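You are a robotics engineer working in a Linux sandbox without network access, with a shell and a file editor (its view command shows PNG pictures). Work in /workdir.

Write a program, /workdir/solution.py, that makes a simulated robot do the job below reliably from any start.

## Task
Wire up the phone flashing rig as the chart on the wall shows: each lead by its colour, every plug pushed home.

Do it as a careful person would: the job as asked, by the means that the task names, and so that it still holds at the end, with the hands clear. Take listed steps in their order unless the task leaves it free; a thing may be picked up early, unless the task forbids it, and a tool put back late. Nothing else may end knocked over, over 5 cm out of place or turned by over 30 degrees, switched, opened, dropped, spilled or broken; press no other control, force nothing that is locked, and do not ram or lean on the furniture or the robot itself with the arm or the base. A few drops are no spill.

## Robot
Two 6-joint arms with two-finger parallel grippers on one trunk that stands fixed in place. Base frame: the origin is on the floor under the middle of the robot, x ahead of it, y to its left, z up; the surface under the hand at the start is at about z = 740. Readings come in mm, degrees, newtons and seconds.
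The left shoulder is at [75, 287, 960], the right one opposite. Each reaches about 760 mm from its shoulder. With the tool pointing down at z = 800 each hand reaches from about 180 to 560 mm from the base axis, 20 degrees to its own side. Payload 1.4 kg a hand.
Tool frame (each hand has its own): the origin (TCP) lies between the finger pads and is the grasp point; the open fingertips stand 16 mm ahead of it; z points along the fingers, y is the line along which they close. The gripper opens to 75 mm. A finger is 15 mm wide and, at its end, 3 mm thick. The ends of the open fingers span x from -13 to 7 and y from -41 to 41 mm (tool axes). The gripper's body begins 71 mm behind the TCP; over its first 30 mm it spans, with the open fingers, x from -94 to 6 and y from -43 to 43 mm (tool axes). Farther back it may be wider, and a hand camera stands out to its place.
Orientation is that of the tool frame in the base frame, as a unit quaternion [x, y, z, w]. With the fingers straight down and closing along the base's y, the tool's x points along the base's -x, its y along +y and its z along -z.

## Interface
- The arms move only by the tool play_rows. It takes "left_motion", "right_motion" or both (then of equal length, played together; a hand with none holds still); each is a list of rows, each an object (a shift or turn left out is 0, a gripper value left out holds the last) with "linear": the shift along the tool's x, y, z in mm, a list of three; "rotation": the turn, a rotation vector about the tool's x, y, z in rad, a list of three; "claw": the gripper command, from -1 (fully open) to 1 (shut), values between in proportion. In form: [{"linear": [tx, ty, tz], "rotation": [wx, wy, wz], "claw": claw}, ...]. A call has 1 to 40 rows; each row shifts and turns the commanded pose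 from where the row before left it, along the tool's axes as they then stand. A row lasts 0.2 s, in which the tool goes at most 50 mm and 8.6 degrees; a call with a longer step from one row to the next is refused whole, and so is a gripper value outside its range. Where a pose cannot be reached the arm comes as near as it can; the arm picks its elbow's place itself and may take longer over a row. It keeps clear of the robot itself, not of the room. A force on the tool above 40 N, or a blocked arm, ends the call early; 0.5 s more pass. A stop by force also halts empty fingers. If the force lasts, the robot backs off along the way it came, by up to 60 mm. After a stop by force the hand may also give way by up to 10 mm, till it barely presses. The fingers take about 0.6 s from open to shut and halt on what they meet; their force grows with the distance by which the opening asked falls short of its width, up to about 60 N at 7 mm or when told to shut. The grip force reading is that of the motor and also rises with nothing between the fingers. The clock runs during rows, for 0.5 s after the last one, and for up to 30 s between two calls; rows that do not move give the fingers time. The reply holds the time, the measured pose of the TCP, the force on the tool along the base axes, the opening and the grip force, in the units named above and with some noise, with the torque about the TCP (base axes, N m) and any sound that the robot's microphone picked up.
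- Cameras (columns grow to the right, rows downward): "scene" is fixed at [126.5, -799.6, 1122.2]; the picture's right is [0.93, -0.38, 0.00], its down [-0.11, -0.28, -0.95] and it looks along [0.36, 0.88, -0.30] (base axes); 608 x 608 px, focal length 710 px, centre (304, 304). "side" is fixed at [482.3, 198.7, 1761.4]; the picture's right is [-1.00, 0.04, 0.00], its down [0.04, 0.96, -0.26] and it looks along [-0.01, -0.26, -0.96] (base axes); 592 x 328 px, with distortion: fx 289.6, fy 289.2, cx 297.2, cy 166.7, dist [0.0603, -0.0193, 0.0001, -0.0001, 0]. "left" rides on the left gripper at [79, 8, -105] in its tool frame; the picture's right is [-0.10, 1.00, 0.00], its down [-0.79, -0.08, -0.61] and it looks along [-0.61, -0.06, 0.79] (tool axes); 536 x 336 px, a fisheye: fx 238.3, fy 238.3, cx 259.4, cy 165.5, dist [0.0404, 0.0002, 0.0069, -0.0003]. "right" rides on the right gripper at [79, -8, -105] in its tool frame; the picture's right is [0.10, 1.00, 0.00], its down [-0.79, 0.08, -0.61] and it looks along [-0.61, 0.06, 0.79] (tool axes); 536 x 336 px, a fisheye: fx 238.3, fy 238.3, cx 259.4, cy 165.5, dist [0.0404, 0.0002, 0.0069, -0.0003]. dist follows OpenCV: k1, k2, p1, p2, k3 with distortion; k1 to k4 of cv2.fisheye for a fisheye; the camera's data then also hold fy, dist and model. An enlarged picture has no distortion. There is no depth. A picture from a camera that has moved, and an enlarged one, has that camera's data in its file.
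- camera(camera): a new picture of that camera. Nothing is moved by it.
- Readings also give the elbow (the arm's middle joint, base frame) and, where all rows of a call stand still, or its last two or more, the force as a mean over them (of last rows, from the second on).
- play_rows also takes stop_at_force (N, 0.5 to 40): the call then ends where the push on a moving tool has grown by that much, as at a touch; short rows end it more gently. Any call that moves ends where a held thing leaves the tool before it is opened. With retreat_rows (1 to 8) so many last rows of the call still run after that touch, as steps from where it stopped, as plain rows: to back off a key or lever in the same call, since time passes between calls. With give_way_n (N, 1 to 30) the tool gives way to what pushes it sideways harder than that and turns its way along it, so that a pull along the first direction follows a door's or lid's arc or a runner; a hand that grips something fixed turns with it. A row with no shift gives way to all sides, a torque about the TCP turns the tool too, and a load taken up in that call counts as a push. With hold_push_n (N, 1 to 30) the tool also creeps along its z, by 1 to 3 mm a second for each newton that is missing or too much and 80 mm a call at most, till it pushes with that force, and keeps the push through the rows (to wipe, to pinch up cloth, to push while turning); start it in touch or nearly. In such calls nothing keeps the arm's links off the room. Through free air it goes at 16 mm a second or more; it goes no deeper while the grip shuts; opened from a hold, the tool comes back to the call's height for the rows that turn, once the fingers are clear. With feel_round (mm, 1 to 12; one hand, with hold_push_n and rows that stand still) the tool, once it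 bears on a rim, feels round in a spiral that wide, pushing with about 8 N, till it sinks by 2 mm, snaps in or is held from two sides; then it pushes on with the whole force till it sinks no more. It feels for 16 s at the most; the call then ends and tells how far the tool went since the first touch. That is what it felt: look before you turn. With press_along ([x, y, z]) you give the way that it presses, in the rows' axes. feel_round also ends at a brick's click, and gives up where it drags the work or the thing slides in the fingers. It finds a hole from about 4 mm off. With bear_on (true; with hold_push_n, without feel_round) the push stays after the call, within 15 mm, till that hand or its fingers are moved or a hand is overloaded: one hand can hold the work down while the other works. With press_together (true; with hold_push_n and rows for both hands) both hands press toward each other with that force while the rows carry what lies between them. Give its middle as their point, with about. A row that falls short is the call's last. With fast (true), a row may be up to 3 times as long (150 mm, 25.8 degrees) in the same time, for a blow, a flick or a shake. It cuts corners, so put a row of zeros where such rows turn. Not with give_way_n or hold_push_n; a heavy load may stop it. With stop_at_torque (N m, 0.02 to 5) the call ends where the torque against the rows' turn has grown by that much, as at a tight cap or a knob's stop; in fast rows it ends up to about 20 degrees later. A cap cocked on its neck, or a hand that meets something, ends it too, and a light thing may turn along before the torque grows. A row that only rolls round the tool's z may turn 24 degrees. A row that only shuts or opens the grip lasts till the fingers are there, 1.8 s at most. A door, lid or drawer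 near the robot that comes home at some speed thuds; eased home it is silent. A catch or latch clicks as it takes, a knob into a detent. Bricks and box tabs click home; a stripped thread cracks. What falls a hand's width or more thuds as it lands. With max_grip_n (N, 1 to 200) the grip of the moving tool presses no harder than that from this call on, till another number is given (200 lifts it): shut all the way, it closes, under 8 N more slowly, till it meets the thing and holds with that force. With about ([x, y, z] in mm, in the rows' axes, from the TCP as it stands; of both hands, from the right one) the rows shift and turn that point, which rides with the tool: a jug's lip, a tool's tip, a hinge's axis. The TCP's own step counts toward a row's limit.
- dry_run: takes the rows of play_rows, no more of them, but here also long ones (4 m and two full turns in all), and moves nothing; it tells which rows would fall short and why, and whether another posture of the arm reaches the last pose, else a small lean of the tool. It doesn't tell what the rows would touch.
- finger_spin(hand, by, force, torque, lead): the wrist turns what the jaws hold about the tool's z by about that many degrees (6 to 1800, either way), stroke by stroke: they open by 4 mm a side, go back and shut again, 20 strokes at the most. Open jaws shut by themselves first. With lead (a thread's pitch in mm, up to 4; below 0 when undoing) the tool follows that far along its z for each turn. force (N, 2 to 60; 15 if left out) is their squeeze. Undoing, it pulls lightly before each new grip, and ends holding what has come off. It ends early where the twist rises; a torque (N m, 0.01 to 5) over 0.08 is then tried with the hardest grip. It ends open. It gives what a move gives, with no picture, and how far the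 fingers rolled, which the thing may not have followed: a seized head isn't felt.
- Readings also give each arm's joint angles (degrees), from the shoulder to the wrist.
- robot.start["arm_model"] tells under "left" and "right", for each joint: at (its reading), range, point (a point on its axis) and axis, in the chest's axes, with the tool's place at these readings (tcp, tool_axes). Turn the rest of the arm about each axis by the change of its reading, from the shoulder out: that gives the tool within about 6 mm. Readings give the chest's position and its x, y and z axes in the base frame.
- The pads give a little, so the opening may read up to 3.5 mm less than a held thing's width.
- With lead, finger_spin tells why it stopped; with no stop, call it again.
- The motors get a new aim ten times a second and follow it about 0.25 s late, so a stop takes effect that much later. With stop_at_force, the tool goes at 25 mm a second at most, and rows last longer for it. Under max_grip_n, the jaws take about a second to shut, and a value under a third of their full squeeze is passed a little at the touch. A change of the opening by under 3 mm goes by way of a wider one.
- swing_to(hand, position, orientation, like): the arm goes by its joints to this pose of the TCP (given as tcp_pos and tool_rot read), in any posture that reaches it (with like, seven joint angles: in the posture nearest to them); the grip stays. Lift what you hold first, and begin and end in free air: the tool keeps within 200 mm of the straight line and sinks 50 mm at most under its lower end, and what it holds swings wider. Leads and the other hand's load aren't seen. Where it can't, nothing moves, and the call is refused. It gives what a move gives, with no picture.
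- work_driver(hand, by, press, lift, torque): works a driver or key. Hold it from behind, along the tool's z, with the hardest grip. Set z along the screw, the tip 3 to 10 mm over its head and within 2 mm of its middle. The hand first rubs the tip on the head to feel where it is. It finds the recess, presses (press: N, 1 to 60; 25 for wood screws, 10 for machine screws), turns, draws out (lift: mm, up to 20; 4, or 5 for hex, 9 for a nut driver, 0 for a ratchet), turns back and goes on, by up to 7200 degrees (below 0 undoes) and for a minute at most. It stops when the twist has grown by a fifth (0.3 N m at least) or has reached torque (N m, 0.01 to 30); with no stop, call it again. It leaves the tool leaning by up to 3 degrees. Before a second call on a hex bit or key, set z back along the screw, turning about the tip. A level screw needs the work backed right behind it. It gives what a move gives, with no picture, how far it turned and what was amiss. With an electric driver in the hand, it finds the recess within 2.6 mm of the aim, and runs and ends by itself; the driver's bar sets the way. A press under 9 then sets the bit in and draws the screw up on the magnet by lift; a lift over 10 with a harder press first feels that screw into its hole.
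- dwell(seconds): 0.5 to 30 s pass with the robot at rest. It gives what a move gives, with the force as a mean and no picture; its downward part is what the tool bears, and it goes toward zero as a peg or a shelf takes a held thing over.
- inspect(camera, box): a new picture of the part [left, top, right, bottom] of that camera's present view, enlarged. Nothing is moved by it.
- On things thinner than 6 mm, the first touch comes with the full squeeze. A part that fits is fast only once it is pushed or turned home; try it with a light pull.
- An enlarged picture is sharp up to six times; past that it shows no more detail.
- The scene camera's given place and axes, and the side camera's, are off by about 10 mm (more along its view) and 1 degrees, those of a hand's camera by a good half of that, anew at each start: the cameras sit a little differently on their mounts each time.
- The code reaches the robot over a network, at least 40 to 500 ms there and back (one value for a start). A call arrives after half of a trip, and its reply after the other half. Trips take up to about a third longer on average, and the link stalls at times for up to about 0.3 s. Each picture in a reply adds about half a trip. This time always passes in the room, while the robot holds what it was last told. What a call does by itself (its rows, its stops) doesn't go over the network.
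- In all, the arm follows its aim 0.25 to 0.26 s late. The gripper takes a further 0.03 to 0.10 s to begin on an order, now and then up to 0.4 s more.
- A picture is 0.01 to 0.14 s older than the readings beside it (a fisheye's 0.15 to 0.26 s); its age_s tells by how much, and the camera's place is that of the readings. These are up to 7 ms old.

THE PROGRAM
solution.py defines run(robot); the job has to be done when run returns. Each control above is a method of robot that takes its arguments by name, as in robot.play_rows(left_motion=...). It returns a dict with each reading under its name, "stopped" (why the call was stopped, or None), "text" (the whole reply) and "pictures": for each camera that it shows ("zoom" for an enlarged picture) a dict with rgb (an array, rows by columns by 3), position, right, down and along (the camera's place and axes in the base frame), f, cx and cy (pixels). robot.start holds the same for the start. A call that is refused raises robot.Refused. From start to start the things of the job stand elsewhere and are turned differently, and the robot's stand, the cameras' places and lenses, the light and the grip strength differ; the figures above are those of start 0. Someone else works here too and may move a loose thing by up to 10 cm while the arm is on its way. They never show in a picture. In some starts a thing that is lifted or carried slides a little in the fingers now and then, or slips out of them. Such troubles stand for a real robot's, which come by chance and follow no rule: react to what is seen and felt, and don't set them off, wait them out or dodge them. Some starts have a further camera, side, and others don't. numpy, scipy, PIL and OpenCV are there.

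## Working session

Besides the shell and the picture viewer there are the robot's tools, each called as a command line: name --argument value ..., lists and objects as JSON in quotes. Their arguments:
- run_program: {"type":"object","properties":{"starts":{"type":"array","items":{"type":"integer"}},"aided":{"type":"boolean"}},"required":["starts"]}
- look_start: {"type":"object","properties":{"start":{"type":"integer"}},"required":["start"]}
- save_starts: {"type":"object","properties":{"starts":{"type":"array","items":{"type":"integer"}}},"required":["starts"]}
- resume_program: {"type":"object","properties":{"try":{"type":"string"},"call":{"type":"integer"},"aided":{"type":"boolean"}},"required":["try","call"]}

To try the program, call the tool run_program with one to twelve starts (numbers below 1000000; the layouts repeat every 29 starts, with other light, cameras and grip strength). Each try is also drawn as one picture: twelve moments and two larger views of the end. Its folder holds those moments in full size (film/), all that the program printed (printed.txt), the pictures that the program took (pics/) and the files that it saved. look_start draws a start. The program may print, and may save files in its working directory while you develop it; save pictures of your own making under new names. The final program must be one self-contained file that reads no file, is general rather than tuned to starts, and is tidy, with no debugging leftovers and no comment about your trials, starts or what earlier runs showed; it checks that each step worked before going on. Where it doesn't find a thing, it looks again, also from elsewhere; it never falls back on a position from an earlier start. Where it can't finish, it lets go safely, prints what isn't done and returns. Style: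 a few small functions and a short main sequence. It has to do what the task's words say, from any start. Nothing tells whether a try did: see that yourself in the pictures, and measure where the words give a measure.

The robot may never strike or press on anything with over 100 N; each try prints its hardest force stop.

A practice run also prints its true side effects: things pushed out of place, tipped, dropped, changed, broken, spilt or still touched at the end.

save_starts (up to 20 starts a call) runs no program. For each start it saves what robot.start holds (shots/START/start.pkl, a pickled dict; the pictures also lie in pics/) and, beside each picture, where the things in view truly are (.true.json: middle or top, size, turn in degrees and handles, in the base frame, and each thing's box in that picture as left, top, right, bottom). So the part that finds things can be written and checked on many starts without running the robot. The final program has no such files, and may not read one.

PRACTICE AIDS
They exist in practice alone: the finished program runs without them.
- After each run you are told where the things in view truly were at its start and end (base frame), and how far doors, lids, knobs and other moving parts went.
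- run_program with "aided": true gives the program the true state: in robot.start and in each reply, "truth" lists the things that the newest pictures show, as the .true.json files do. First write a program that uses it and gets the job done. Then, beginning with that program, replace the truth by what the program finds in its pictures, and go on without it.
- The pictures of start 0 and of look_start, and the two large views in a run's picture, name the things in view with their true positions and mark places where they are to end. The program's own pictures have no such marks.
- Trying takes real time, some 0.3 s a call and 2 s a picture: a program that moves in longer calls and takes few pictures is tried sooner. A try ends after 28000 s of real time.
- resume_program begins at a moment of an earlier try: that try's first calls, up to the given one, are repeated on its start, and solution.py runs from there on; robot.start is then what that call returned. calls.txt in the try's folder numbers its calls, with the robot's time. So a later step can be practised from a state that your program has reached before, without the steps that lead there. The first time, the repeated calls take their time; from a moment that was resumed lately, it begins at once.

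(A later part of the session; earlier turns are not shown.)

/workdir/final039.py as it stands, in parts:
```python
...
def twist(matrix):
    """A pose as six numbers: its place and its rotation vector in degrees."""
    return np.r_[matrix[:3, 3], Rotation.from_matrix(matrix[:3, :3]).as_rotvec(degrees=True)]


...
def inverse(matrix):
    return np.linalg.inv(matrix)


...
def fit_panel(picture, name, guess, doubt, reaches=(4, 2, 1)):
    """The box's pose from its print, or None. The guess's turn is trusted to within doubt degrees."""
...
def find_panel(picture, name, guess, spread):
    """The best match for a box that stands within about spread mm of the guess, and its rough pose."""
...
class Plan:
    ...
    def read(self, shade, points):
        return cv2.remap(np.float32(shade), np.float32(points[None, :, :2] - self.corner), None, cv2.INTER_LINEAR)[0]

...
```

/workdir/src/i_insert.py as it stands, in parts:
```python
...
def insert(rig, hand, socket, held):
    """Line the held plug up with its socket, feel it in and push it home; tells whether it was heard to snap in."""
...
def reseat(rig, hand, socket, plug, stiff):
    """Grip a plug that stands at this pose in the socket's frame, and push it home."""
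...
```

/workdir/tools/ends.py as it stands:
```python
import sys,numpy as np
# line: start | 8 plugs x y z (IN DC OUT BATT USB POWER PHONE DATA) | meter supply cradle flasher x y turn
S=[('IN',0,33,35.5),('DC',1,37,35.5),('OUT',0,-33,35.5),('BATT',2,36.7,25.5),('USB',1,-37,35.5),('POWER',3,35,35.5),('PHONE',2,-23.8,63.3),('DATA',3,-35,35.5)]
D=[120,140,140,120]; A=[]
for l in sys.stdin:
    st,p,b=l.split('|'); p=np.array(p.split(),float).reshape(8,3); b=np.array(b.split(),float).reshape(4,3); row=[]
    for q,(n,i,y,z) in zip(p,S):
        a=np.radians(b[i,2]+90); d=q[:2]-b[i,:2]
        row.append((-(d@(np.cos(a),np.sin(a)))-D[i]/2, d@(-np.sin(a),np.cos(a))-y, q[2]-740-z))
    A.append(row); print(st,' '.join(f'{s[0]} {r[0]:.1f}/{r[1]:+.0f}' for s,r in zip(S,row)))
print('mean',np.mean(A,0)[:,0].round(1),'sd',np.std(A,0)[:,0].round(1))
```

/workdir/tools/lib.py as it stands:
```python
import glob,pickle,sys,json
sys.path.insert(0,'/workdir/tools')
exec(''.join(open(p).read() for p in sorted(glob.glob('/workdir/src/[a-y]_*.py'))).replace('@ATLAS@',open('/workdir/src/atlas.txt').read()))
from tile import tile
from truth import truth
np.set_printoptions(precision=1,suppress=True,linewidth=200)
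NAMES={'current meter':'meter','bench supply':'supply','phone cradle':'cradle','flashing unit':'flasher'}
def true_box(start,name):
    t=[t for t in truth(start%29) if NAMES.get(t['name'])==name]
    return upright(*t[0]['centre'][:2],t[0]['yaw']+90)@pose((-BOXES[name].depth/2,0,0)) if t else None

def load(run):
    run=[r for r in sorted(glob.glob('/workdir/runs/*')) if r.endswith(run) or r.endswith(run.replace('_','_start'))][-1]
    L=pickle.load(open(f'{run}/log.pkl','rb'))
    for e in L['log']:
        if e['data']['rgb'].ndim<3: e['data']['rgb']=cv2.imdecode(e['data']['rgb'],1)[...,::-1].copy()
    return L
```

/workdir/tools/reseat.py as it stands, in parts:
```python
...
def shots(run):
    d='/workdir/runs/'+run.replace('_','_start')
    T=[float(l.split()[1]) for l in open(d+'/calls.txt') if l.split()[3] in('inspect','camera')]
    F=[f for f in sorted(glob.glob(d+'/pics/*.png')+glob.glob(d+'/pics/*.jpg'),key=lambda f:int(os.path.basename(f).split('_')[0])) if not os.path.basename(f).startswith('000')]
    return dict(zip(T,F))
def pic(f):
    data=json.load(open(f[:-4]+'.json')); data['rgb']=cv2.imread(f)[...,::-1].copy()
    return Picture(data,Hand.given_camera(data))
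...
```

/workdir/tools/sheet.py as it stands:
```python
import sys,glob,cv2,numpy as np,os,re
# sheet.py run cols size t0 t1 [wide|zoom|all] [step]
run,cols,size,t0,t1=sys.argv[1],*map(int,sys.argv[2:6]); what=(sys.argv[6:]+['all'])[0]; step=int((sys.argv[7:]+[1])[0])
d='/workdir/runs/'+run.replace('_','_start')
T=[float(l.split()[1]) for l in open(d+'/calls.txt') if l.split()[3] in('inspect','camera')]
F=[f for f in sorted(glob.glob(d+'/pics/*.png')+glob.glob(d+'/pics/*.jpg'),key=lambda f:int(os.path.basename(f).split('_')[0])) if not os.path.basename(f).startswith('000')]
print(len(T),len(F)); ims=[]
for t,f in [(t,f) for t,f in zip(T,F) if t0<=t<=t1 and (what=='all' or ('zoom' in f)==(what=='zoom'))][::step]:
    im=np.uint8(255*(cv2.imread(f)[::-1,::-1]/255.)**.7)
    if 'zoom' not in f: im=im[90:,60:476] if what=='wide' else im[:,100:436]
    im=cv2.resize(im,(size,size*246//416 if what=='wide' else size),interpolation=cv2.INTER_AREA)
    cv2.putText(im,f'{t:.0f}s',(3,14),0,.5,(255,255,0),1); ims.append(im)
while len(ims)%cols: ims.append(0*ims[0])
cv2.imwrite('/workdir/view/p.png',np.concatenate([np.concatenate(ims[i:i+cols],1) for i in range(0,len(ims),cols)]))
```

run_program --starts '[223,224,225,226,227,230,232,233,239,242,249,250]'

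```text
start 223: the program ran to its end; ended at 1233 s after 999 calls; force stops 0; side effects: none; picture: runs/039_start223/film.png
truly, at the start (base frame, mm): red lead middle [431.0, 80.0, 742.0]; red plug middle [436.0, 326.0, 745.0], turned -1.0 degrees; red plug middle [435.0, -167.0, 745.0], turned -175.0 degrees; orange lead middle [352.0, -12.0, 742.0]; orange plug middle [405.0, 228.0, 745.0], turned -13.0 degrees; orange plug middle [304.0, -255.0, 745.0], turned 168.0 degrees; white lead middle [422.0, -105.0, 743.0]; white plug middle [414.0, 141.0, 747.0], turned -3.0 degrees; white plug middle [448.0, -348.0, 744.0], turned -173.0 degrees; green lead middle [258.0, -25.0, 742.0]; green plug middle [276.0, 219.0, 744.0], turned -4.0 degrees; green plug middle [239.0, -271.0, 745.0], turned 176.0 degrees; phone cradle middle [559.0, -140.0, 776.0], turned -90.0 degrees; bench supply middle [545.0, 48.0, 795.0], turned -84.0 degrees; flashing unit middle [541.0, -310.0, 783.0], turned -88.0 degrees; current meter middle [555.0, 208.0, 788.0], turned -83.0 degrees
truly, at the end (base frame, mm): red lead middle [353.0, 128.0, 757.0]; red plug middle [477.0, 230.0, 776.0], turned -84.0 degrees; red plug middle [457.0, 76.0, 777.0], turned -86.0 degrees; orange lead middle [368.0, 14.0, 760.0]; orange plug middle [486.0, 166.0, 776.0], turned -80.0 degrees; orange plug middle [474.0, -105.0, 766.0], turned -88.0 degrees; white lead middle [355.0, -150.0, 755.0]; white plug middle [464.0, 2.0, 776.0], turned -80.0 degrees; white plug middle [465.0, -281.0, 776.0], turned -87.0 degrees; green lead middle [353.0, -242.0, 764.0]; green plug middle [473.0, -162.0, 803.0], turned -89.0 degrees; green plug middle [470.0, -349.0, 777.0], turned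 -87.0 degrees; flashing unit middle [543.0, -311.0, 782.0], turned -87.0 degrees; current meter middle [555.0, 208.0, 787.0], turned -83.0 degrees; phone cradle middle [559.0, -140.0, 776.0], turned -90.0 degrees; bench supply middle [545.0, 48.0, 795.0], turned -84.0 degrees
flasher DATA: the plug has turned in the fingers
flasher DATA: the fingers did not shut on the plug as they should
All four leads are plugged in as the chart shows.

start 224: the program ran to its end; ended at 877 s after 685 calls; force stops 0; side effects: none; picture: runs/039_start224/film.png
truly, at the start (base frame, mm): red lead middle [485.0, 54.0, 742.0]; red plug middle [487.0, 301.0, 745.0], turned -1.0 degrees; red plug middle [483.0, -193.0, 745.0], turned 179.0 degrees; orange lead middle [417.0, -3.0, 744.0]; orange plug middle [433.0, 243.0, 745.0], turned -1.0 degrees; orange plug middle [380.0, -248.0, 745.0], turned 165.0 degrees; white lead middle [427.0, -81.0, 742.0]; white plug middle [390.0, 163.0, 745.0], turned 6.0 degrees; white plug middle [477.0, -320.0, 744.0], turned -170.0 degrees; green lead middle [426.0, -241.0, 742.0]; green plug middle [362.0, -4.0, 744.0], turned 15.0 degrees; green plug middle [489.0, -479.0, 745.0], turned -165.0 degrees; bench supply middle [593.0, -11.0, 795.0], turned -91.0 degrees; phone cradle middle [602.0, -196.0, 776.0], turned -93.0 degrees; current meter middle [595.0, 165.0, 788.0], turned -85.0 degrees; flashing unit middle [601.0, -368.0, 783.0], turned -94.0 degrees
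truly, at the end (base frame, mm): red lead middle [399.0, 86.0, 757.0]; red plug middle [518.0, 191.0, 777.0], turned -87.0 degrees; red plug middle [508.0, 26.0, 776.0], turned -91.0 degrees; orange lead middle [411.0, -16.0, 756.0]; orange plug middle [524.0, 127.0, 776.0], turned -88.0 degrees; orange plug middle [520.0, -156.0, 766.0], turned -92.0 degrees; white lead middle [406.0, -192.0, 758.0]; white plug middle [507.0, -48.0, 776.0], turned -86.0 degrees; white plug middle [528.0, -329.0, 776.0], turned -94.0 degrees; green lead middle [400.0, -294.0, 761.0]; green plug middle [516.0, -214.0, 803.0], turned -93.0 degrees; green plug middle [524.0, -397.0, 776.0], turned -94.0 degrees; flashing unit middle [601.0, -368.0, 782.0], turned -94.0 degrees; current meter middle [595.0, 165.0, 787.0], turned -85.0 degrees; phone cradle middle [603.0, -196.0, 776.0], turned -93.0 degrees
All four leads are plugged in as the chart shows.

start 225: the program ran to its end; ended at 1446 s after 916 calls; force stops 0; side effects: none; picture: runs/039_start225/film.png
truly, at the start (base frame, mm): red lead middle [427.0, 32.0, 743.0]; red plug middle [429.0, 279.0, 745.0], turned 0.0 degrees; red plug middle [426.0, -215.0, 746.0], turned -179.0 degrees; orange lead middle [329.0, 55.0, 743.0]; orange plug middle [353.0, 300.0, 745.0], turned -5.0 degrees; orange plug middle [309.0, -190.0, 745.0], turned 179.0 degrees; white lead middle [440.0, -108.0, 742.0]; white plug middle [454.0, 139.0, 745.0], turned -3.0 degrees; white plug middle [424.0, -352.0, 744.0], turned 177.0 degrees; green lead middle [308.0, -70.0, 742.0]; green plug middle [270.0, 171.0, 744.0], turned 10.0 degrees; green plug middle [351.0, -313.0, 745.0], turned -170.0 degrees; bench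 supply middle [559.0, 85.0, 795.0], turned -90.0 degrees; current meter middle [554.0, 254.0, 788.0], turned -88.0 degrees; phone cradle middle [552.0, -87.0, 776.0], turned -89.0 degrees; flashing unit middle [541.0, -284.0, 783.0], turned -105.0 degrees
truly, at the end (base frame, mm): red lead middle [364.0, 208.0, 756.0]; red plug middle [493.0, 303.0, 776.0], turned -96.0 degrees; red plug middle [474.0, 121.0, 776.0], turned -90.0 degrees; orange lead middle [385.0, 116.0, 771.0]; orange plug middle [486.0, 239.0, 776.0], turned -95.0 degrees; orange plug middle [473.0, -15.0, 766.0], turned -101.0 degrees; white lead middle [363.0, -86.0, 761.0]; white plug middle [474.0, 49.0, 777.0], turned -91.0 degrees; white plug middle [476.0, -233.0, 776.0], turned -102.0 degrees; green lead middle [343.0, -171.0, 760.0]; green plug middle [457.0, -70.0, 802.0], turned -101.0 degrees; green plug middle [459.0, -299.0, 776.0], turned -101.0 degrees; flashing unit middle [541.0, -284.0, 782.0], turned -105.0 degrees; current meter middle [564.0, 263.0, 788.0], turned -96.0 degrees; bench supply middle [559.0, 85.0, 795.0], turned -90.0 degrees; phone cradle middle [547.0, -69.0, 776.0], turned -104.0 degrees
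All four leads are plugged in as the chart shows.

start 226: the program ran to its end; ended at 1113 s after 782 calls; force stops 0; side effects: none; picture: runs/039_start226/film.png
truly, at the start (base frame, mm): red lead middle [417.0, 14.0, 742.0]; red plug middle [395.0, 259.0, 745.0], turned 6.0 degrees; red plug middle [438.0, -232.0, 745.0], turned -175.0 degrees; orange lead middle [327.0, -18.0, 743.0]; orange plug middle [342.0, 228.0, 745.0], turned -3.0 degrees; orange plug middle [303.0, -264.0, 746.0], turned 170.0 degrees; white lead middle [402.0, -95.0, 742.0]; white plug middle [392.0, 152.0, 745.0], turned 2.0 degrees; white plug middle [410.0, -340.0, 744.0], turned -178.0 degrees; green lead middle [313.0, -195.0, 742.0]; green plug middle [293.0, 49.0, 744.0], turned 5.0 degrees; green plug middle [332.0, -441.0, 745.0], turned -175.0 degrees; phone cradle middle [555.0, -186.0, 776.0], turned -92.0 degrees; flashing unit middle [551.0, -360.0, 783.0], turned -90.0 degrees; bench supply middle [559.0, -15.0, 795.0], turned -90.0 degrees; current meter middle [561.0, 148.0, 788.0], turned -92.0 degrees
truly, at the end (base frame, mm): red lead middle [364.0, 87.0, 755.0]; red plug middle [488.0, 182.0, 776.0], turned -92.0 degrees; red plug middle [474.0, 21.0, 777.0], turned -93.0 degrees; orange lead middle [365.0, -18.0, 757.0]; orange plug middle [486.0, 118.0, 776.0], turned -92.0 degrees; orange plug middle [472.0, -146.0, 767.0], turned -94.0 degrees; white lead middle [361.0, -193.0, 759.0]; white plug middle [474.0, -52.0, 777.0], turned -86.0 degrees; white plug middle [475.0, -325.0, 776.0], turned -92.0 degrees; green lead middle [352.0, -295.0, 762.0]; green plug middle [469.0, -204.0, 803.0], turned -92.0 degrees; green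 plug middle [475.0, -394.0, 776.0], turned -89.0 degrees; flashing unit middle [551.0, -360.0, 783.0], turned -90.0 degrees; phone cradle middle [555.0, -186.0, 776.0], turned -92.0 degrees; current meter middle [561.0, 148.0, 788.0], turned -92.0 degrees; bench supply middle [559.0, -15.0, 795.0], turned -90.0 degrees
All four leads are plugged in as the chart shows.

start 227: the program ran to its end; ended at 944 s after 771 calls; force stops 0; side effects: none; picture: runs/039_start227/film.png
truly, at the start (base frame, mm): red lead middle [432.0, 166.0, 743.0]; red plug middle [443.0, 412.0, 745.0], turned -4.0 degrees; red plug middle [446.0, -77.0, 746.0], turned -159.0 degrees; orange lead middle [417.0, 42.0, 743.0]; orange plug middle [416.0, 287.0, 745.0], turned -2.0 degrees; orange plug middle [428.0, -204.0, 745.0], turned -176.0 degrees; white lead middle [338.0, 44.0, 742.0]; white plug middle [358.0, 290.0, 745.0], turned -5.0 degrees; white plug middle [316.0, -200.0, 744.0], turned 175.0 degrees; green lead middle [370.0, -121.0, 743.0]; green plug middle [335.0, 122.0, 745.0], turned 11.0 degrees; green plug middle [403.0, -365.0, 745.0], turned -172.0 degrees; current meter middle [545.0, 240.0, 788.0], turned -95.0 degrees; bench supply middle [559.0, 80.0, 795.0], turned -90.0 degrees; phone cradle middle [559.0, -90.0, 776.0], turned -90.0 degrees; flashing unit middle [548.0, -259.0, 783.0], turned -100.0 degrees
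truly, at the end (base frame, mm): red lead middle [351.0, 212.0, 757.0]; red plug middle [474.0, 278.0, 776.0], turned -95.0 degrees; red plug middle [474.0, 117.0, 777.0], turned -92.0 degrees; orange lead middle [361.0, 75.0, 753.0]; orange plug middle [469.0, 215.0, 776.0], turned -95.0 degrees; orange plug middle [475.0, -54.0, 766.0], turned -91.0 degrees; white lead middle [360.0, -88.0, 758.0]; white plug middle [474.0, 43.0, 776.0], turned -87.0 degrees; white plug middle [478.0, -214.0, 776.0], turned -96.0 degrees; green lead middle [349.0, -190.0, 772.0]; green plug middle [473.0, -113.0, 803.0], turned 94.0 degrees; green plug middle [468.0, -280.0, 776.0], turned -99.0 degrees; flashing unit middle [548.0, -259.0, 782.0], turned -100.0 degrees; current meter middle [545.0, 240.0, 788.0], turned -95.0 degrees; bench supply middle [559.0, 80.0, 795.0], turned -90.0 degrees; phone cradle middle [559.0, -90.0, 776.0], turned -90.0 degrees
All four leads are plugged in as the chart shows.

start 230: the program ran to its end; ended at 914 s after 745 calls; force stops 0; side effects: none; picture: runs/039_start230/film.png
truly, at the start (base frame, mm): red lead middle [480.0, 152.0, 742.0]; red plug middle [470.0, 399.0, 745.0], turned 2.0 degrees; red plug middle [490.0, -94.0, 745.0], turned -178.0 degrees; orange lead middle [400.0, 106.0, 742.0]; orange plug middle [389.0, 352.0, 745.0], turned 3.0 degrees; orange plug middle [411.0, -140.0, 745.0], turned -177.0 degrees; white lead middle [439.0, -43.0, 742.0]; white plug middle [448.0, 204.0, 745.0], turned -2.0 degrees; white plug middle [429.0, -288.0, 744.0], turned 178.0 degrees; green lead middle [393.0, -113.0, 742.0]; green plug middle [393.0, 132.0, 744.0], turned 1.0 degrees; green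 plug middle [392.0, -359.0, 745.0], turned 180.0 degrees; bench supply middle [601.0, 82.0, 795.0], turned -88.0 degrees; flashing unit middle [593.0, -245.0, 783.0], turned -85.0 degrees; phone cradle middle [604.0, -86.0, 776.0], turned -92.0 degrees; current meter middle [603.0, 245.0, 788.0], turned -89.0 degrees
truly, at the end (base frame, mm): red lead middle [401.0, 187.0, 756.0]; red plug middle [529.0, 275.0, 777.0], turned -89.0 degrees; red plug middle [515.0, 115.0, 776.0], turned -90.0 degrees; orange lead middle [412.0, 81.0, 755.0]; orange plug middle [529.0, 211.0, 776.0], turned -89.0 degrees; orange plug middle [521.0, -48.0, 766.0], turned -89.0 degrees; white lead middle [403.0, -92.0, 758.0]; white plug middle [518.0, 44.0, 776.0], turned -91.0 degrees; white plug middle [515.0, -217.0, 776.0], turned -84.0 degrees; green lead middle [398.0, -199.0, 768.0]; green plug middle [518.0, -105.0, 803.0], turned 90.0 degrees; green plug middle [522.0, -285.0, 776.0], turned -85.0 degrees; current meter middle [604.0, 244.0, 787.0], turned -89.0 degrees; flashing unit middle [593.0, -245.0, 782.0], turned -86.0 degrees; bench supply middle [601.0, 82.0, 795.0], turned -88.0 degrees; phone cradle middle [604.0, -86.0, 776.0], turned -92.0 degrees
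All four leads are plugged in as the chart shows.

start 232: the program ran to its end; ended at 1286 s after 776 calls; force stops 0; side effects: none; picture: runs/039_start232/film.png
truly, at the start (base frame, mm): red lead middle [422.0, 3.0, 743.0]; red plug middle [410.0, 248.0, 745.0], turned 2.0 degrees; red plug middle [437.0, -243.0, 745.0], turned -179.0 degrees; orange lead middle [330.0, 87.0, 742.0]; orange plug middle [336.0, 334.0, 745.0], turned -1.0 degrees; orange plug middle [328.0, -160.0, 745.0], turned 179.0 degrees; white lead middle [404.0, -100.0, 742.0]; white plug middle [426.0, 145.0, 745.0], turned -9.0 degrees; white plug middle [394.0, -345.0, 744.0], turned 178.0 degrees; green lead middle [304.0, -5.0, 743.0]; green plug middle [338.0, 238.0, 746.0], turned -13.0 degrees; green plug middle [279.0, -251.0, 745.0], turned 174.0 degrees; phone cradle middle [546.0, -128.0, 776.0], turned -86.0 degrees; bench supply middle [559.0, 35.0, 795.0], turned -90.0 degrees; flashing unit middle [550.0, -313.0, 783.0], turned -107.0 degrees; current meter middle [560.0, 186.0, 788.0], turned -86.0 degrees
truly, at the end (base frame, mm): red lead middle [356.0, 128.0, 756.0]; red plug middle [484.0, 213.0, 777.0], turned -87.0 degrees; red plug middle [475.0, 70.0, 777.0], turned -92.0 degrees; orange lead middle [360.0, 25.0, 756.0]; orange plug middle [488.0, 149.0, 776.0], turned -87.0 degrees; orange plug middle [460.0, -99.0, 767.0], turned -83.0 degrees; white lead middle [365.0, -140.0, 758.0]; white plug middle [474.0, -4.0, 776.0], turned -84.0 degrees; white plug middle [487.0, -259.0, 775.0], turned -105.0 degrees; green lead middle [357.0, -192.0, 764.0]; green plug middle [462.0, -155.0, 803.0], turned -87.0 degrees; green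 plug middle [469.0, -324.0, 776.0], turned -107.0 degrees; flashing unit middle [550.0, -313.0, 783.0], turned -107.0 degrees; current meter middle [561.0, 185.0, 788.0], turned -86.0 degrees; phone cradle middle [547.0, -128.0, 776.0], turned -86.0 degrees; bench supply middle [560.0, 34.0, 795.0], turned -90.0 degrees
All four leads are plugged in as the chart shows.

start 233: the program ran to its end; ended at 812 s after 628 calls; force stops 0; side effects: none; picture: runs/039_start233/film.png
truly, at the start (base frame, mm): red lead middle [441.0, 160.0, 742.0]; red plug middle [468.0, 396.0, 745.0], turned -24.0 degrees; red plug middle [450.0, -84.0, 745.0], turned 177.0 degrees; orange lead middle [419.0, 31.0, 744.0]; orange plug middle [481.0, 266.0, 745.0], turned -3.0 degrees; orange plug middle [363.0, -203.0, 745.0], turned 178.0 degrees; white lead middle [432.0, -79.0, 742.0]; white plug middle [402.0, 165.0, 745.0], turned 5.0 degrees; white plug middle [457.0, -323.0, 744.0], turned -172.0 degrees; green lead middle [289.0, -26.0, 742.0]; green plug middle [313.0, 218.0, 744.0], turned -6.0 degrees; green plug middle [265.0, -272.0, 745.0], turned 174.0 degrees; bench supply middle [559.0, 85.0, 795.0], turned -90.0 degrees; phone cradle middle [559.0, -90.0, 776.0], turned -90.0 degrees; current meter middle [563.0, 257.0, 788.0], turned -94.0 degrees; flashing unit middle [562.0, -255.0, 783.0], turned -95.0 degrees
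truly, at the end (base frame, mm): red lead middle [376.0, 193.0, 759.0]; red plug middle [491.0, 294.0, 776.0], turned -94.0 degrees; red plug middle [474.0, 121.0, 777.0], turned -90.0 degrees; orange lead middle [371.0, 83.0, 756.0]; orange plug middle [487.0, 230.0, 776.0], turned -92.0 degrees; orange plug middle [475.0, -53.0, 767.0], turned -92.0 degrees; white lead middle [369.0, -87.0, 755.0]; white plug middle [474.0, 50.0, 776.0], turned -94.0 degrees; white plug middle [489.0, -215.0, 776.0], turned -94.0 degrees; green lead middle [356.0, -196.0, 769.0]; green plug middle [473.0, -112.0, 803.0], turned 91.0 degrees; green plug middle [485.0, -283.0, 776.0], turned -95.0 degrees; current meter middle [563.0, 257.0, 788.0], turned -94.0 degrees; flashing unit middle [562.0, -255.0, 782.0], turned -95.0 degrees; bench supply middle [559.0, 85.0, 795.0], turned -90.0 degrees; phone cradle middle [559.0, -90.0, 776.0], turned -90.0 degrees
All four leads are plugged in as the chart shows.

start 239: the program ran to its end; ended at 1116 s after 714 calls; force stops 0; side effects: none; picture: runs/039_start239/film.png
truly, at the start (base frame, mm): red lead middle [480.0, -18.0, 743.0]; red plug middle [491.0, 228.0, 746.0], turned -2.0 degrees; red plug middle [444.0, -261.0, 746.0], turned 164.0 degrees; orange lead middle [423.0, 59.0, 743.0]; orange plug middle [407.0, 303.0, 745.0], turned -5.0 degrees; orange plug middle [487.0, -178.0, 746.0], turned -158.0 degrees; white lead middle [462.0, -92.0, 742.0]; white plug middle [452.0, 153.0, 745.0], turned 4.0 degrees; white plug middle [485.0, -334.0, 744.0], turned -179.0 degrees; green lead middle [370.0, -102.0, 743.0]; green plug middle [458.0, 121.0, 750.0], turned -37.0 degrees; green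 plug middle [329.0, -344.0, 745.0], turned 170.0 degrees; phone cradle middle [600.0, -146.0, 776.0], turned -90.0 degrees; bench supply middle [591.0, 42.0, 795.0], turned -80.0 degrees; flashing unit middle [596.0, -320.0, 783.0], turned -97.0 degrees
truly, at the end (base frame, mm): red lead middle [431.0, 98.0, 758.0]; red plug middle [545.0, 236.0, 776.0], turned -88.0 degrees; red plug middle [502.0, 65.0, 776.0], turned -84.0 degrees; orange lead middle [424.0, 21.0, 757.0]; orange plug middle [545.0, 173.0, 777.0], turned -92.0 degrees; orange plug middle [516.0, -109.0, 767.0], turned -91.0 degrees; white lead middle [406.0, -155.0, 754.0]; white plug middle [514.0, -8.0, 777.0], turned -78.0 degrees; white plug middle [525.0, -278.0, 775.0], turned -96.0 degrees; green lead middle [410.0, -208.0, 763.0]; green plug middle [514.0, -167.0, 803.0], turned -91.0 degrees; green plug middle [518.0, -346.0, 776.0], turned -96.0 degrees; flashing unit middle [596.0, -321.0, 782.0], turned -97.0 degrees; phone cradle middle [600.0, -146.0, 776.0], turned -90.0 degrees; current meter middle [619.0, 205.0, 788.0], turned -90.0 degrees
All four leads are plugged in as the chart shows.

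start 242: the program ran to its end; ended at 1507 s after 1109 calls; force stops 0; side effects: none; picture: runs/039_start242/film.png
truly, at the start (base frame, mm): red lead middle [414.0, 244.0, 742.0]; red plug middle [384.0, 482.0, 745.0], turned 0.0 degrees; red plug middle [438.0, 7.0, 745.0], turned 169.0 degrees; orange lead middle [340.0, 172.0, 742.0]; orange plug middle [309.0, 417.0, 745.0], turned 9.0 degrees; orange plug middle [371.0, -72.0, 745.0], turned -173.0 degrees; white lead middle [394.0, 97.0, 744.0]; white plug middle [426.0, 341.0, 745.0], turned -7.0 degrees; white plug middle [377.0, -145.0, 744.0], turned 178.0 degrees; green lead middle [384.0, 20.0, 743.0]; green plug middle [286.0, 242.0, 744.0], turned 30.0 degrees; green plug middle [434.0, -214.0, 745.0], turned 172.0 degrees; bench supply middle [551.0, 184.0, 795.0], turned -89.0 degrees; current meter middle [554.0, 337.0, 788.0], turned -86.0 degrees; phone cradle middle [546.0, 5.0, 776.0], turned -91.0 degrees; flashing unit middle [532.0, -162.0, 783.0], turned -90.0 degrees
truly, at the end (base frame, mm): red lead middle [370.0, 249.0, 766.0]; red plug middle [478.0, 364.0, 776.0], turned -86.0 degrees; red plug middle [465.0, 218.0, 777.0], turned -89.0 degrees; orange lead middle [360.0, 166.0, 754.0]; orange plug middle [483.0, 300.0, 776.0], turned -85.0 degrees; orange plug middle [463.0, 44.0, 766.0], turned -94.0 degrees; white lead middle [350.0, 9.0, 761.0]; white plug middle [467.0, 146.0, 776.0], turned -89.0 degrees; white plug middle [456.0, -130.0, 776.0], turned -88.0 degrees; green lead middle [344.0, -127.0, 769.0]; green plug middle [460.0, -15.0, 802.0], turned 91.0 degrees; green plug middle [458.0, -198.0, 777.0], turned -88.0 degrees; current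 meter middle [555.0, 337.0, 787.0], turned -86.0 degrees; flashing unit middle [533.0, -163.0, 783.0], turned -90.0 degrees; bench supply middle [551.0, 184.0, 795.0], turned -89.0 degrees
flasher DATA: its plug was not found
flasher DATA: its plug was not found
flasher DATA: the fingers did not shut on the plug as they should
flasher DATA: the fingers did not shut on the plug as they should
All four leads are plugged in as the chart shows.

start 249: the program ran to its end; ended at 921 s after 701 calls; force stops 0; side effects: none; picture: runs/039_start249/film.png
truly, at the start (base frame, mm): red lead middle [446.0, 13.0, 742.0]; red plug middle [444.0, 260.0, 745.0], turned 1.0 degrees; red plug middle [449.0, -234.0, 745.0], turned -179.0 degrees; orange lead middle [351.0, 159.0, 743.0]; orange plug middle [385.0, 402.0, 745.0], turned -9.0 degrees; orange plug middle [261.0, -61.0, 746.0], turned 131.0 degrees; white lead middle [418.0, -77.0, 742.0]; white plug middle [412.0, 170.0, 745.0], turned 1.0 degrees; white plug middle [424.0, -322.0, 744.0], turned -179.0 degrees; green lead middle [306.0, -25.0, 742.0]; green plug middle [322.0, 210.0, 744.0], turned -21.0 degrees; green plug middle [289.0, -262.0, 745.0], turned 163.0 degrees; bench supply middle [559.0, 85.0, 795.0], turned -90.0 degrees; current meter middle [556.0, 261.0, 788.0], turned -79.0 degrees; phone cradle middle [536.0, -88.0, 776.0], turned -86.0 degrees; flashing unit middle [559.0, -253.0, 783.0], turned -93.0 degrees
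truly, at the end (base frame, mm): red lead middle [354.0, 179.0, 756.0]; red plug middle [477.0, 279.0, 776.0], turned -80.0 degrees; red plug middle [474.0, 121.0, 776.0], turned -90.0 degrees; orange lead middle [357.0, 81.0, 758.0]; orange plug middle [489.0, 216.0, 776.0], turned -80.0 degrees; orange plug middle [449.0, -58.0, 766.0], turned -89.0 degrees; white lead middle [366.0, -88.0, 761.0]; white plug middle [474.0, 49.0, 777.0], turned -91.0 degrees; white plug middle [485.0, -215.0, 776.0], turned -91.0 degrees; green lead middle [345.0, -201.0, 762.0]; green plug middle [453.0, -116.0, 803.0], turned -85.0 degrees; green plug middle [482.0, -283.0, 776.0], turned -92.0 degrees; current meter middle [557.0, 261.0, 787.0], turned -79.0 degrees; flashing unit middle [559.0, -253.0, 782.0], turned -93.0 degrees; phone cradle middle [537.0, -88.0, 776.0], turned -86.0 degrees; bench supply middle [559.0, 85.0, 795.0], turned -90.0 degrees
All four leads are plugged in as the chart shows.

start 250: the program ran to its end; ended at 1531 s after 1260 calls; force stops 0; side effects: none; picture: runs/039_start250/film.png
truly, at the start (base frame, mm): red lead middle [453.0, 117.0, 742.0]; red plug middle [452.0, 363.0, 745.0], turned 0.0 degrees; red plug middle [457.0, -129.0, 745.0], turned -180.0 degrees; orange lead middle [354.0, 61.0, 742.0]; orange plug middle [322.0, 306.0, 745.0], turned 8.0 degrees; orange plug middle [390.0, -183.0, 745.0], turned -172.0 degrees; white lead middle [438.0, -95.0, 743.0]; white plug middle [476.0, 149.0, 746.0], turned -17.0 degrees; white plug middle [418.0, -339.0, 744.0], turned 175.0 degrees; green lead middle [306.0, -97.0, 742.0]; green plug middle [305.0, 148.0, 744.0], turned 7.0 degrees; green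 plug middle [281.0, -342.0, 745.0], turned 173.0 degrees; bench supply middle [558.0, 85.0, 795.0], turned -90.0 degrees; phone cradle middle [559.0, -90.0, 776.0], turned -90.0 degrees; current meter middle [548.0, 271.0, 788.0], turned -76.0 degrees; flashing unit middle [550.0, -277.0, 783.0], turned -99.0 degrees
truly, at the end (base frame, mm): red lead middle [403.0, 129.0, 759.0]; red plug middle [469.0, 284.0, 776.0], turned -76.0 degrees; red plug middle [474.0, 121.0, 777.0], turned -91.0 degrees; orange lead middle [368.0, 69.0, 754.0]; orange plug middle [484.0, 221.0, 776.0], turned -75.0 degrees; orange plug middle [475.0, -55.0, 767.0], turned -88.0 degrees; white lead middle [366.0, -94.0, 754.0]; white plug middle [473.0, 49.0, 777.0], turned -91.0 degrees; white plug middle [480.0, -232.0, 776.0], turned -98.0 degrees; green lead middle [350.0, -195.0, 764.0]; green plug middle [473.0, -113.0, 802.0], turned -87.0 degrees; green plug middle [471.0, -300.0, 776.0], turned -97.0 degrees; flashing unit middle [550.0, -277.0, 782.0], turned -99.0 degrees; current meter middle [548.0, 271.0, 788.0], turned -76.0 degrees; phone cradle middle [559.0, -90.0, 776.0], turned -90.0 degrees; bench supply middle [558.0, 85.0, 795.0], turned -90.0 degrees
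supply USB: the plug no longer shows where it lay
All four leads are plugged in as the chart shows.
```

```bash
cd /workdir && cat > ends039.txt <<'EOF'
223|477 230 776 457 76 777 486 166 776 474 -105 766 464 2 776 465 -281 776 473 -162 803 470 -349 777|555 208 -83 545 48 -84 559 -140 -90 543 -311 -87
224|518 191 777 508 26 776 524 127 776 520 -156 766 507 -48 776 528 -329 776 516 -214 803 524 -397 776|595 165 -85 593 -11 -91 603 -196 -93 601 -368 -94
225|493 303 776 474 121 776 486 239 776 473 -15 766 474 49 777 476 -233 776 457 -70 802 459 -299 776|564 263 -96 559 85 -90 547 -69 -104 541 -284 -105
226|488 182 776 474 21 777 486 118 776 472 -146 767 474 -52 777 475 -325 776 469 -204 803 475 -394 776|561 148 -92 559 -15 -90 555 -186 -92 551 -360 -90
227|474 278 776 474 117 777 469 215 776 475 -54 766 474 43 776 478 -214 776 473 -113 803 468 -280 776|545 240 -95 559 80 -90 559 -90 -90 548 -259 -100
230|529 275 777 515 115 776 529 211 776 521 -48 766 518 44 776 515 -217 776 518 -105 803 522 -285 776|604 244 -89 601 82 -88 604 -86 -92 593 -245 -86
232|484 213 777 475 70 777 488 149 776 460 -99 767 474 -4 776 487 -259 775 462 -155 803 469 -324 776|561 185 -86 560 34 -90 547 -128 -86 550 -313 -107
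233|491 294 776 474 121 777 487 230 776 475 -53 767 474 50 776 489 -215 776 473 -112 803 485 -283 776|563 257 -94 559 85 -90 559 -90 -90 562 -255 -95
239|545 236 776 502 65 776 545 173 777 516 -109 767 514 -8 777 525 -278 775 514 -167 803 518 -346 776|619 205 -90 591 42 -80 600 -146 -90 596 -321 -97
242|478 364 776 465 218 777 483 300 776 463 44 766 467 146 776 456 -130 776 460 -15 802 458 -198 777|555 337 -86 551 184 -89 546 5 -91 533 -163 -90
249|477 279 776 474 121 776 489 216 776 449 -58 766 474 49 777 485 -215 776 453 -116 803 482 -283 776|557 261 -79 559 85 -90 537 -88 -86 559 -253 -93
250|469 284 776 474 121 777 484 221 776 475 -55 767 473 49 777 480 -232 776 473 -113 802 471 -300 776|548 271 -76 558 85 -90 559 -90 -90 550 -277 -99
EOF
python3 tools/ends.py < ends039.txt; python3 - <<'EOF'
import cv2,glob,numpy as np
ims=[]
for r in sorted(glob.glob('/workdir/runs/039_*')):
    im=cv2.imread(sorted(glob.glob(r+'/film/*'))[-1]); im=cv2.resize(np.uint8(255*(im/255.)**.75),(350,350),interpolation=cv2.INTER_AREA); cv2.putText(im,r[-3:],(3,18),0,.7,(255,255,0),2); ims.append(im)
cv2.imwrite('/workdir/view/e.png',np.concatenate([np.concatenate(ims[i:i+4],1) for i in (0,4,8)]))
EOF
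python3 tools/sheet.py 039_242 12 116 560 1300 all 1
```

```text
223 IN 14.7/-2 DC 14.6/+0 OUT 13.6/-0 BATT 15.0/-2 USB 15.4/-0 POWER 16.3/-1 PHONE 16.0/+2 DATA 14.9/+1
224 IN 14.4/-0 DC 15.6/-1 OUT 14.0/+1 BATT 15.0/-1 USB 15.3/-1 POWER 15.5/-1 PHONE 15.9/+1 DATA 14.8/+1
225 IN 14.8/-1 DC 15.0/-1 OUT 15.1/+1 BATT 14.9/-2 USB 15.0/+1 POWER 16.0/-3 PHONE 17.1/+1 DATA 15.3/-1
226 IN 14.1/-2 DC 15.0/-1 OUT 13.9/+0 BATT 14.3/+0 USB 15.0/+0 POWER 16.0/+0 PHONE 15.3/+3 DATA 16.0/+1
227 IN 14.0/-1 DC 15.0/+0 OUT 13.5/+1 BATT 14.0/-1 USB 15.0/+0 POWER 16.8/-3 PHONE 16.0/+1 DATA 15.1/+0
230 IN 14.4/-1 DC 14.8/-1 OUT 15.6/+1 BATT 14.3/-2 USB 14.3/+2 POWER 15.9/-2 PHONE 15.3/+2 DATA 13.6/+0
232 IN 14.9/+0 DC 15.0/-1 OUT 15.3/+2 BATT 14.8/-2 USB 16.0/-1 POWER 16.0/-2 PHONE 16.7/+3 DATA 14.2/+1
233 IN 14.4/-1 DC 15.0/-1 OUT 13.9/+1 BATT 14.0/+0 USB 15.0/+2 POWER 16.2/-2 PHONE 16.0/+2 DATA 14.3/+0
239 IN 14.0/-2 DC 13.7/+1 OUT 14.0/+1 BATT 14.0/+0 USB 14.5/+1 POWER 15.7/-1 PHONE 16.0/+3 DATA 14.4/+1
242 IN 14.9/-1 DC 15.4/-2 OUT 14.4/+1 BATT 13.7/+1 USB 14.7/+0 POWER 17.0/-2 PHONE 15.6/+2 DATA 15.0/+0
249 IN 15.1/-0 DC 15.0/-1 OUT 15.3/+2 BATT 15.7/-1 USB 15.0/+1 POWER 15.9/-1 PHONE 15.7/+2 DATA 15.3/+1
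250 IN 13.5/-1 DC 14.0/-1 OUT 14.2/-0 BATT 14.0/-2 USB 15.0/+1 POWER 16.2/-2 PHONE 16.0/+1 DATA 14.4/-0
mean [14.4 14.8 14.4 14.5 15.  16.1 16.  14.8] sd [0.4 0.5 0.7 0.6 0.4 0.4 0.5 0.6]
329 329
```

View /workdir/view/e.png

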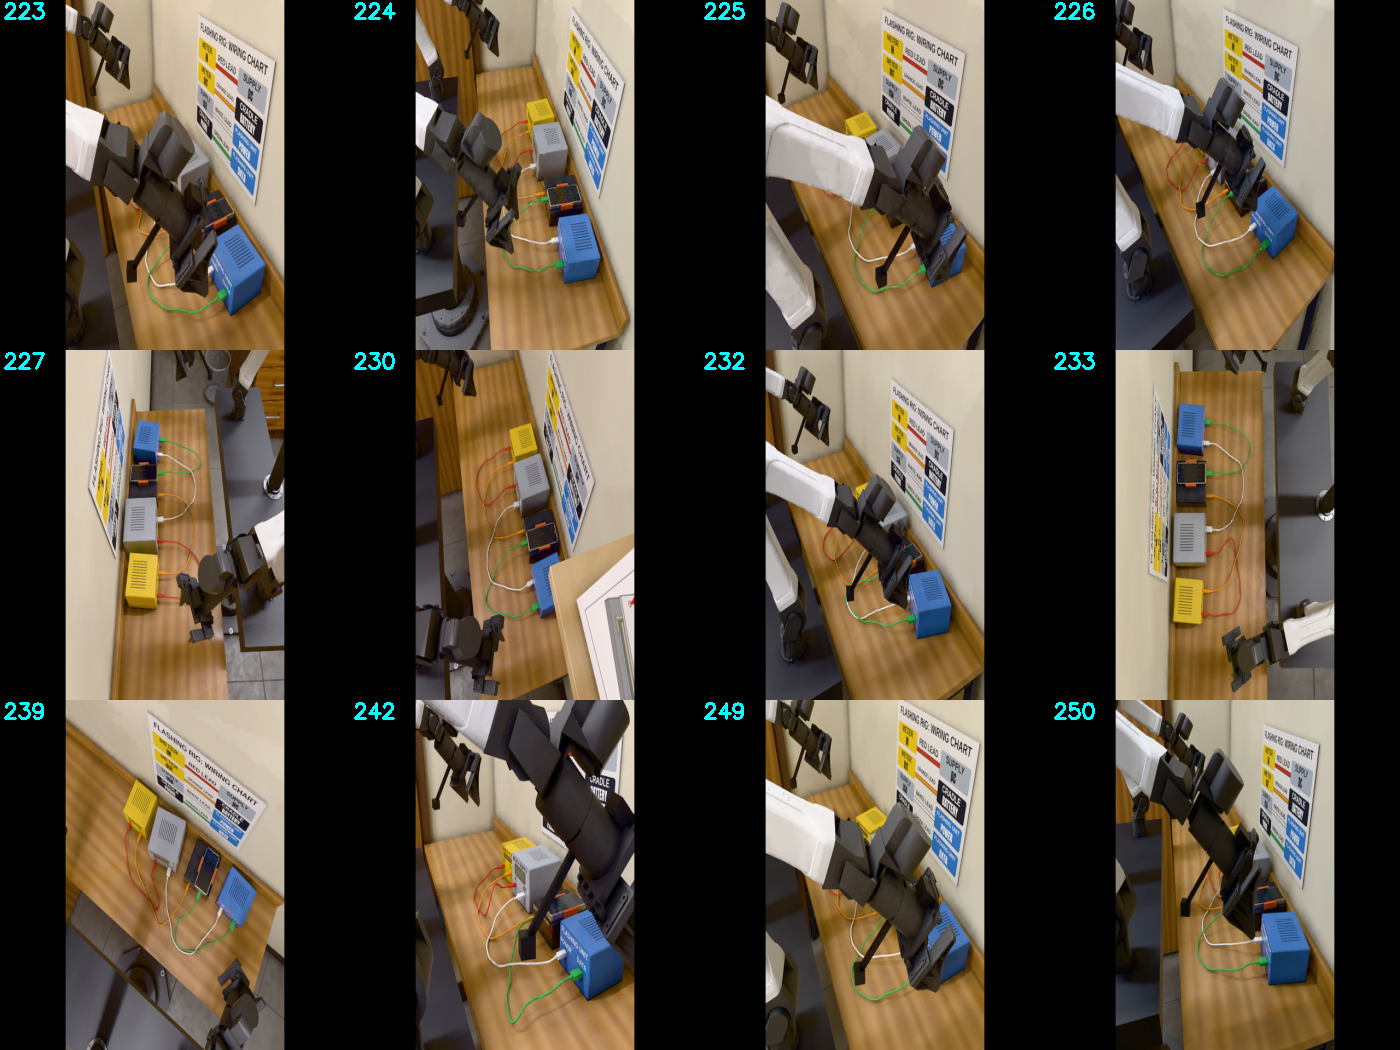

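View /workdir/view/p.png

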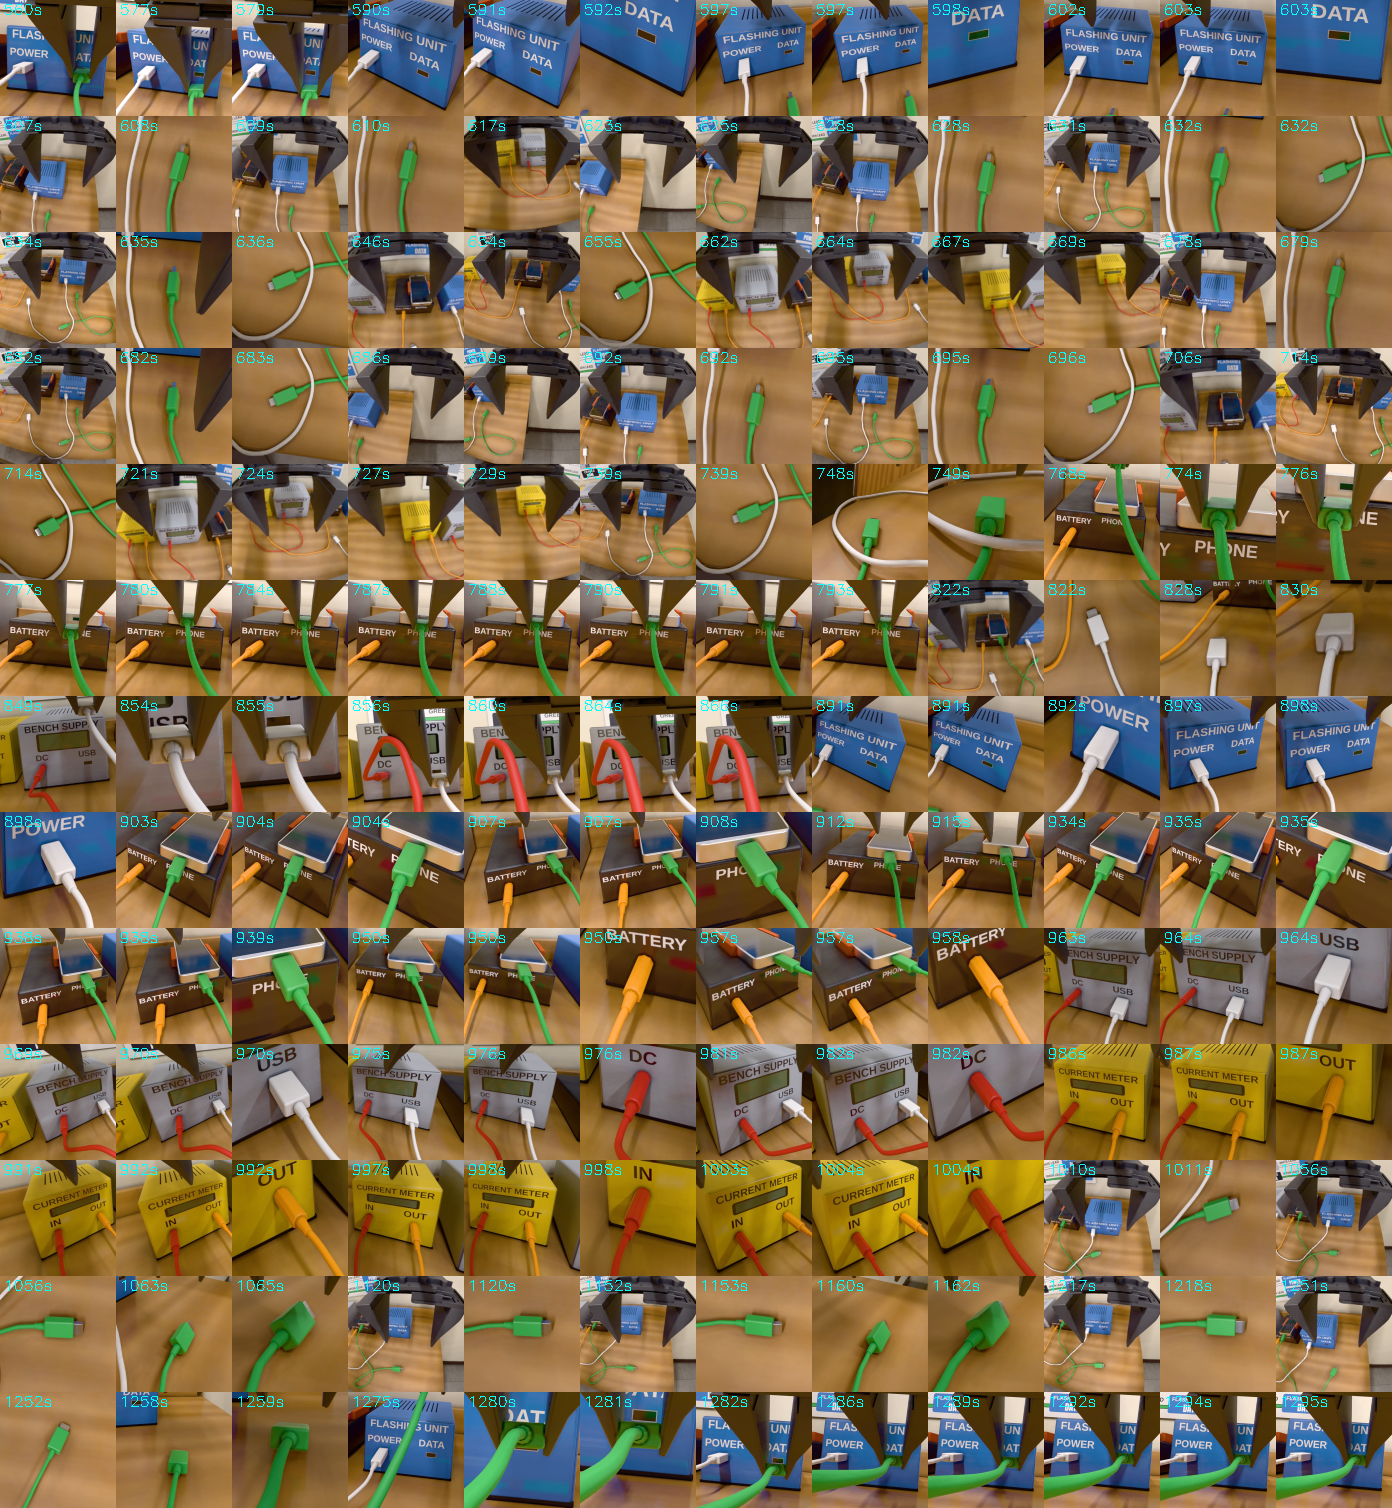

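```bash
cd /workdir && awk '$2>545 && $2<592' runs/039_start242/calls.txt | tr '\n' ';'; echo; cat > /tmp/t7.py <<'EOF'
import sys,time; sys.path.insert(0,'/workdir/tools')
__name__='x'
exec(open('/workdir/tools/reseat.py').read())
S=shots('039_242'); name='flasher'; T=np.array(list(S)); prev=None
for t in (558,560,577,579):
    p=pic(S[T[np.argmin(abs(T-t))]])
    if prev is not None:
        f=fit_panel(p,name,prev,2,(8,3,1)); print('   tracked',None if f is None else twist(inverse(prev)@f),getattr(p,'note',0))
    sc,r=find_panel(p,name,true_box(242,name),36); f=fit_panel(p,name,r,15)
    print(t,round(sc,2),twist(r),None if f is None else twist(f),getattr(p,'note',0),twist(p.pose))
    if t<570: prev=f
EOF
python3 /tmp/t7.py; python3 tools/sheet.py 039_242 4 350 557 580 all 1
```

```text
368 545.1 s play_rows;369 546.2 s play_rows;370 547.3 s play_rows;371 547.5 s inspect;372 548.9 s play_rows;373 550.0 s play_rows;374 551.1 s play_rows;375 551.3 s inspect;376 552.7 s play_rows;377 553.8 s play_rows;378 554.0 s inspect;379 555.4 s play_rows;380 555.6 s inspect;381 557.0 s play_rows;382 557.2 s inspect;383 558.6 s play_rows;384 558.8 s inspect;385 560.2 s play_rows;386 560.4 s inspect;387 561.8 s play_rows;388 577.1 s play_rows;389 577.3 s inspect;390 579.1 s play_rows;391 579.3 s inspect;392 581.0 s play_rows;393 582.5 s play_rows;394 584.2 s play_rows;395 585.5 s play_rows;396 587.2 s play_rows;397 588.5 s play_rows;398 590.2 s play_rows;399 590.4 s inspect;400 591.0 s inspect;401 591.5 s inspect;
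558 0.64 [ 468.5 -158.3  747.9   -3.    -0.1   -3. ] [ 474.3 -157.3  747.7   -2.4   -3.     0.5] (96, 96, 185) [ 298.3 -202.2  816.7   66.6   80.4   64.2]
   tracked [ 0.2  0.2  0.2  0.  -0.  -0.1] (93, 94, 185)
560 0.65 [ 472.  -156.3  747.5   -2.     0.     0. ] [ 474.4 -157.1  747.9   -2.3   -3.     0.4] (93, 94, 185) [ 298.3 -201.5  815.8   66.3   80.1   64.2]
   tracked [ 5.3 -1.2 -1.3  0.2 -0.9  1.3] (79, 91, 185)
577 0.54 [ 475.4 -158.3  746.9   -2.     0.2    3. ] [ 479.8 -158.3  746.9   -2.2   -3.9    1.8] (79, 91, 185) [ 312.8 -204.4  843.8   73.9   93.6   56.4]
   tracked [ 0.7  0.  -2.4 -0.1 -0.   1.4] (76, 88, 185)
579 0.55 [ 472.  -157.5  745.6   -3.     0.     0. ] [ 475.3 -157.1  745.5   -2.4   -3.     1.9] (76, 88, 185) [ 298.3 -206.4  842.1   73.3   93.1   56.4]
329 329
```

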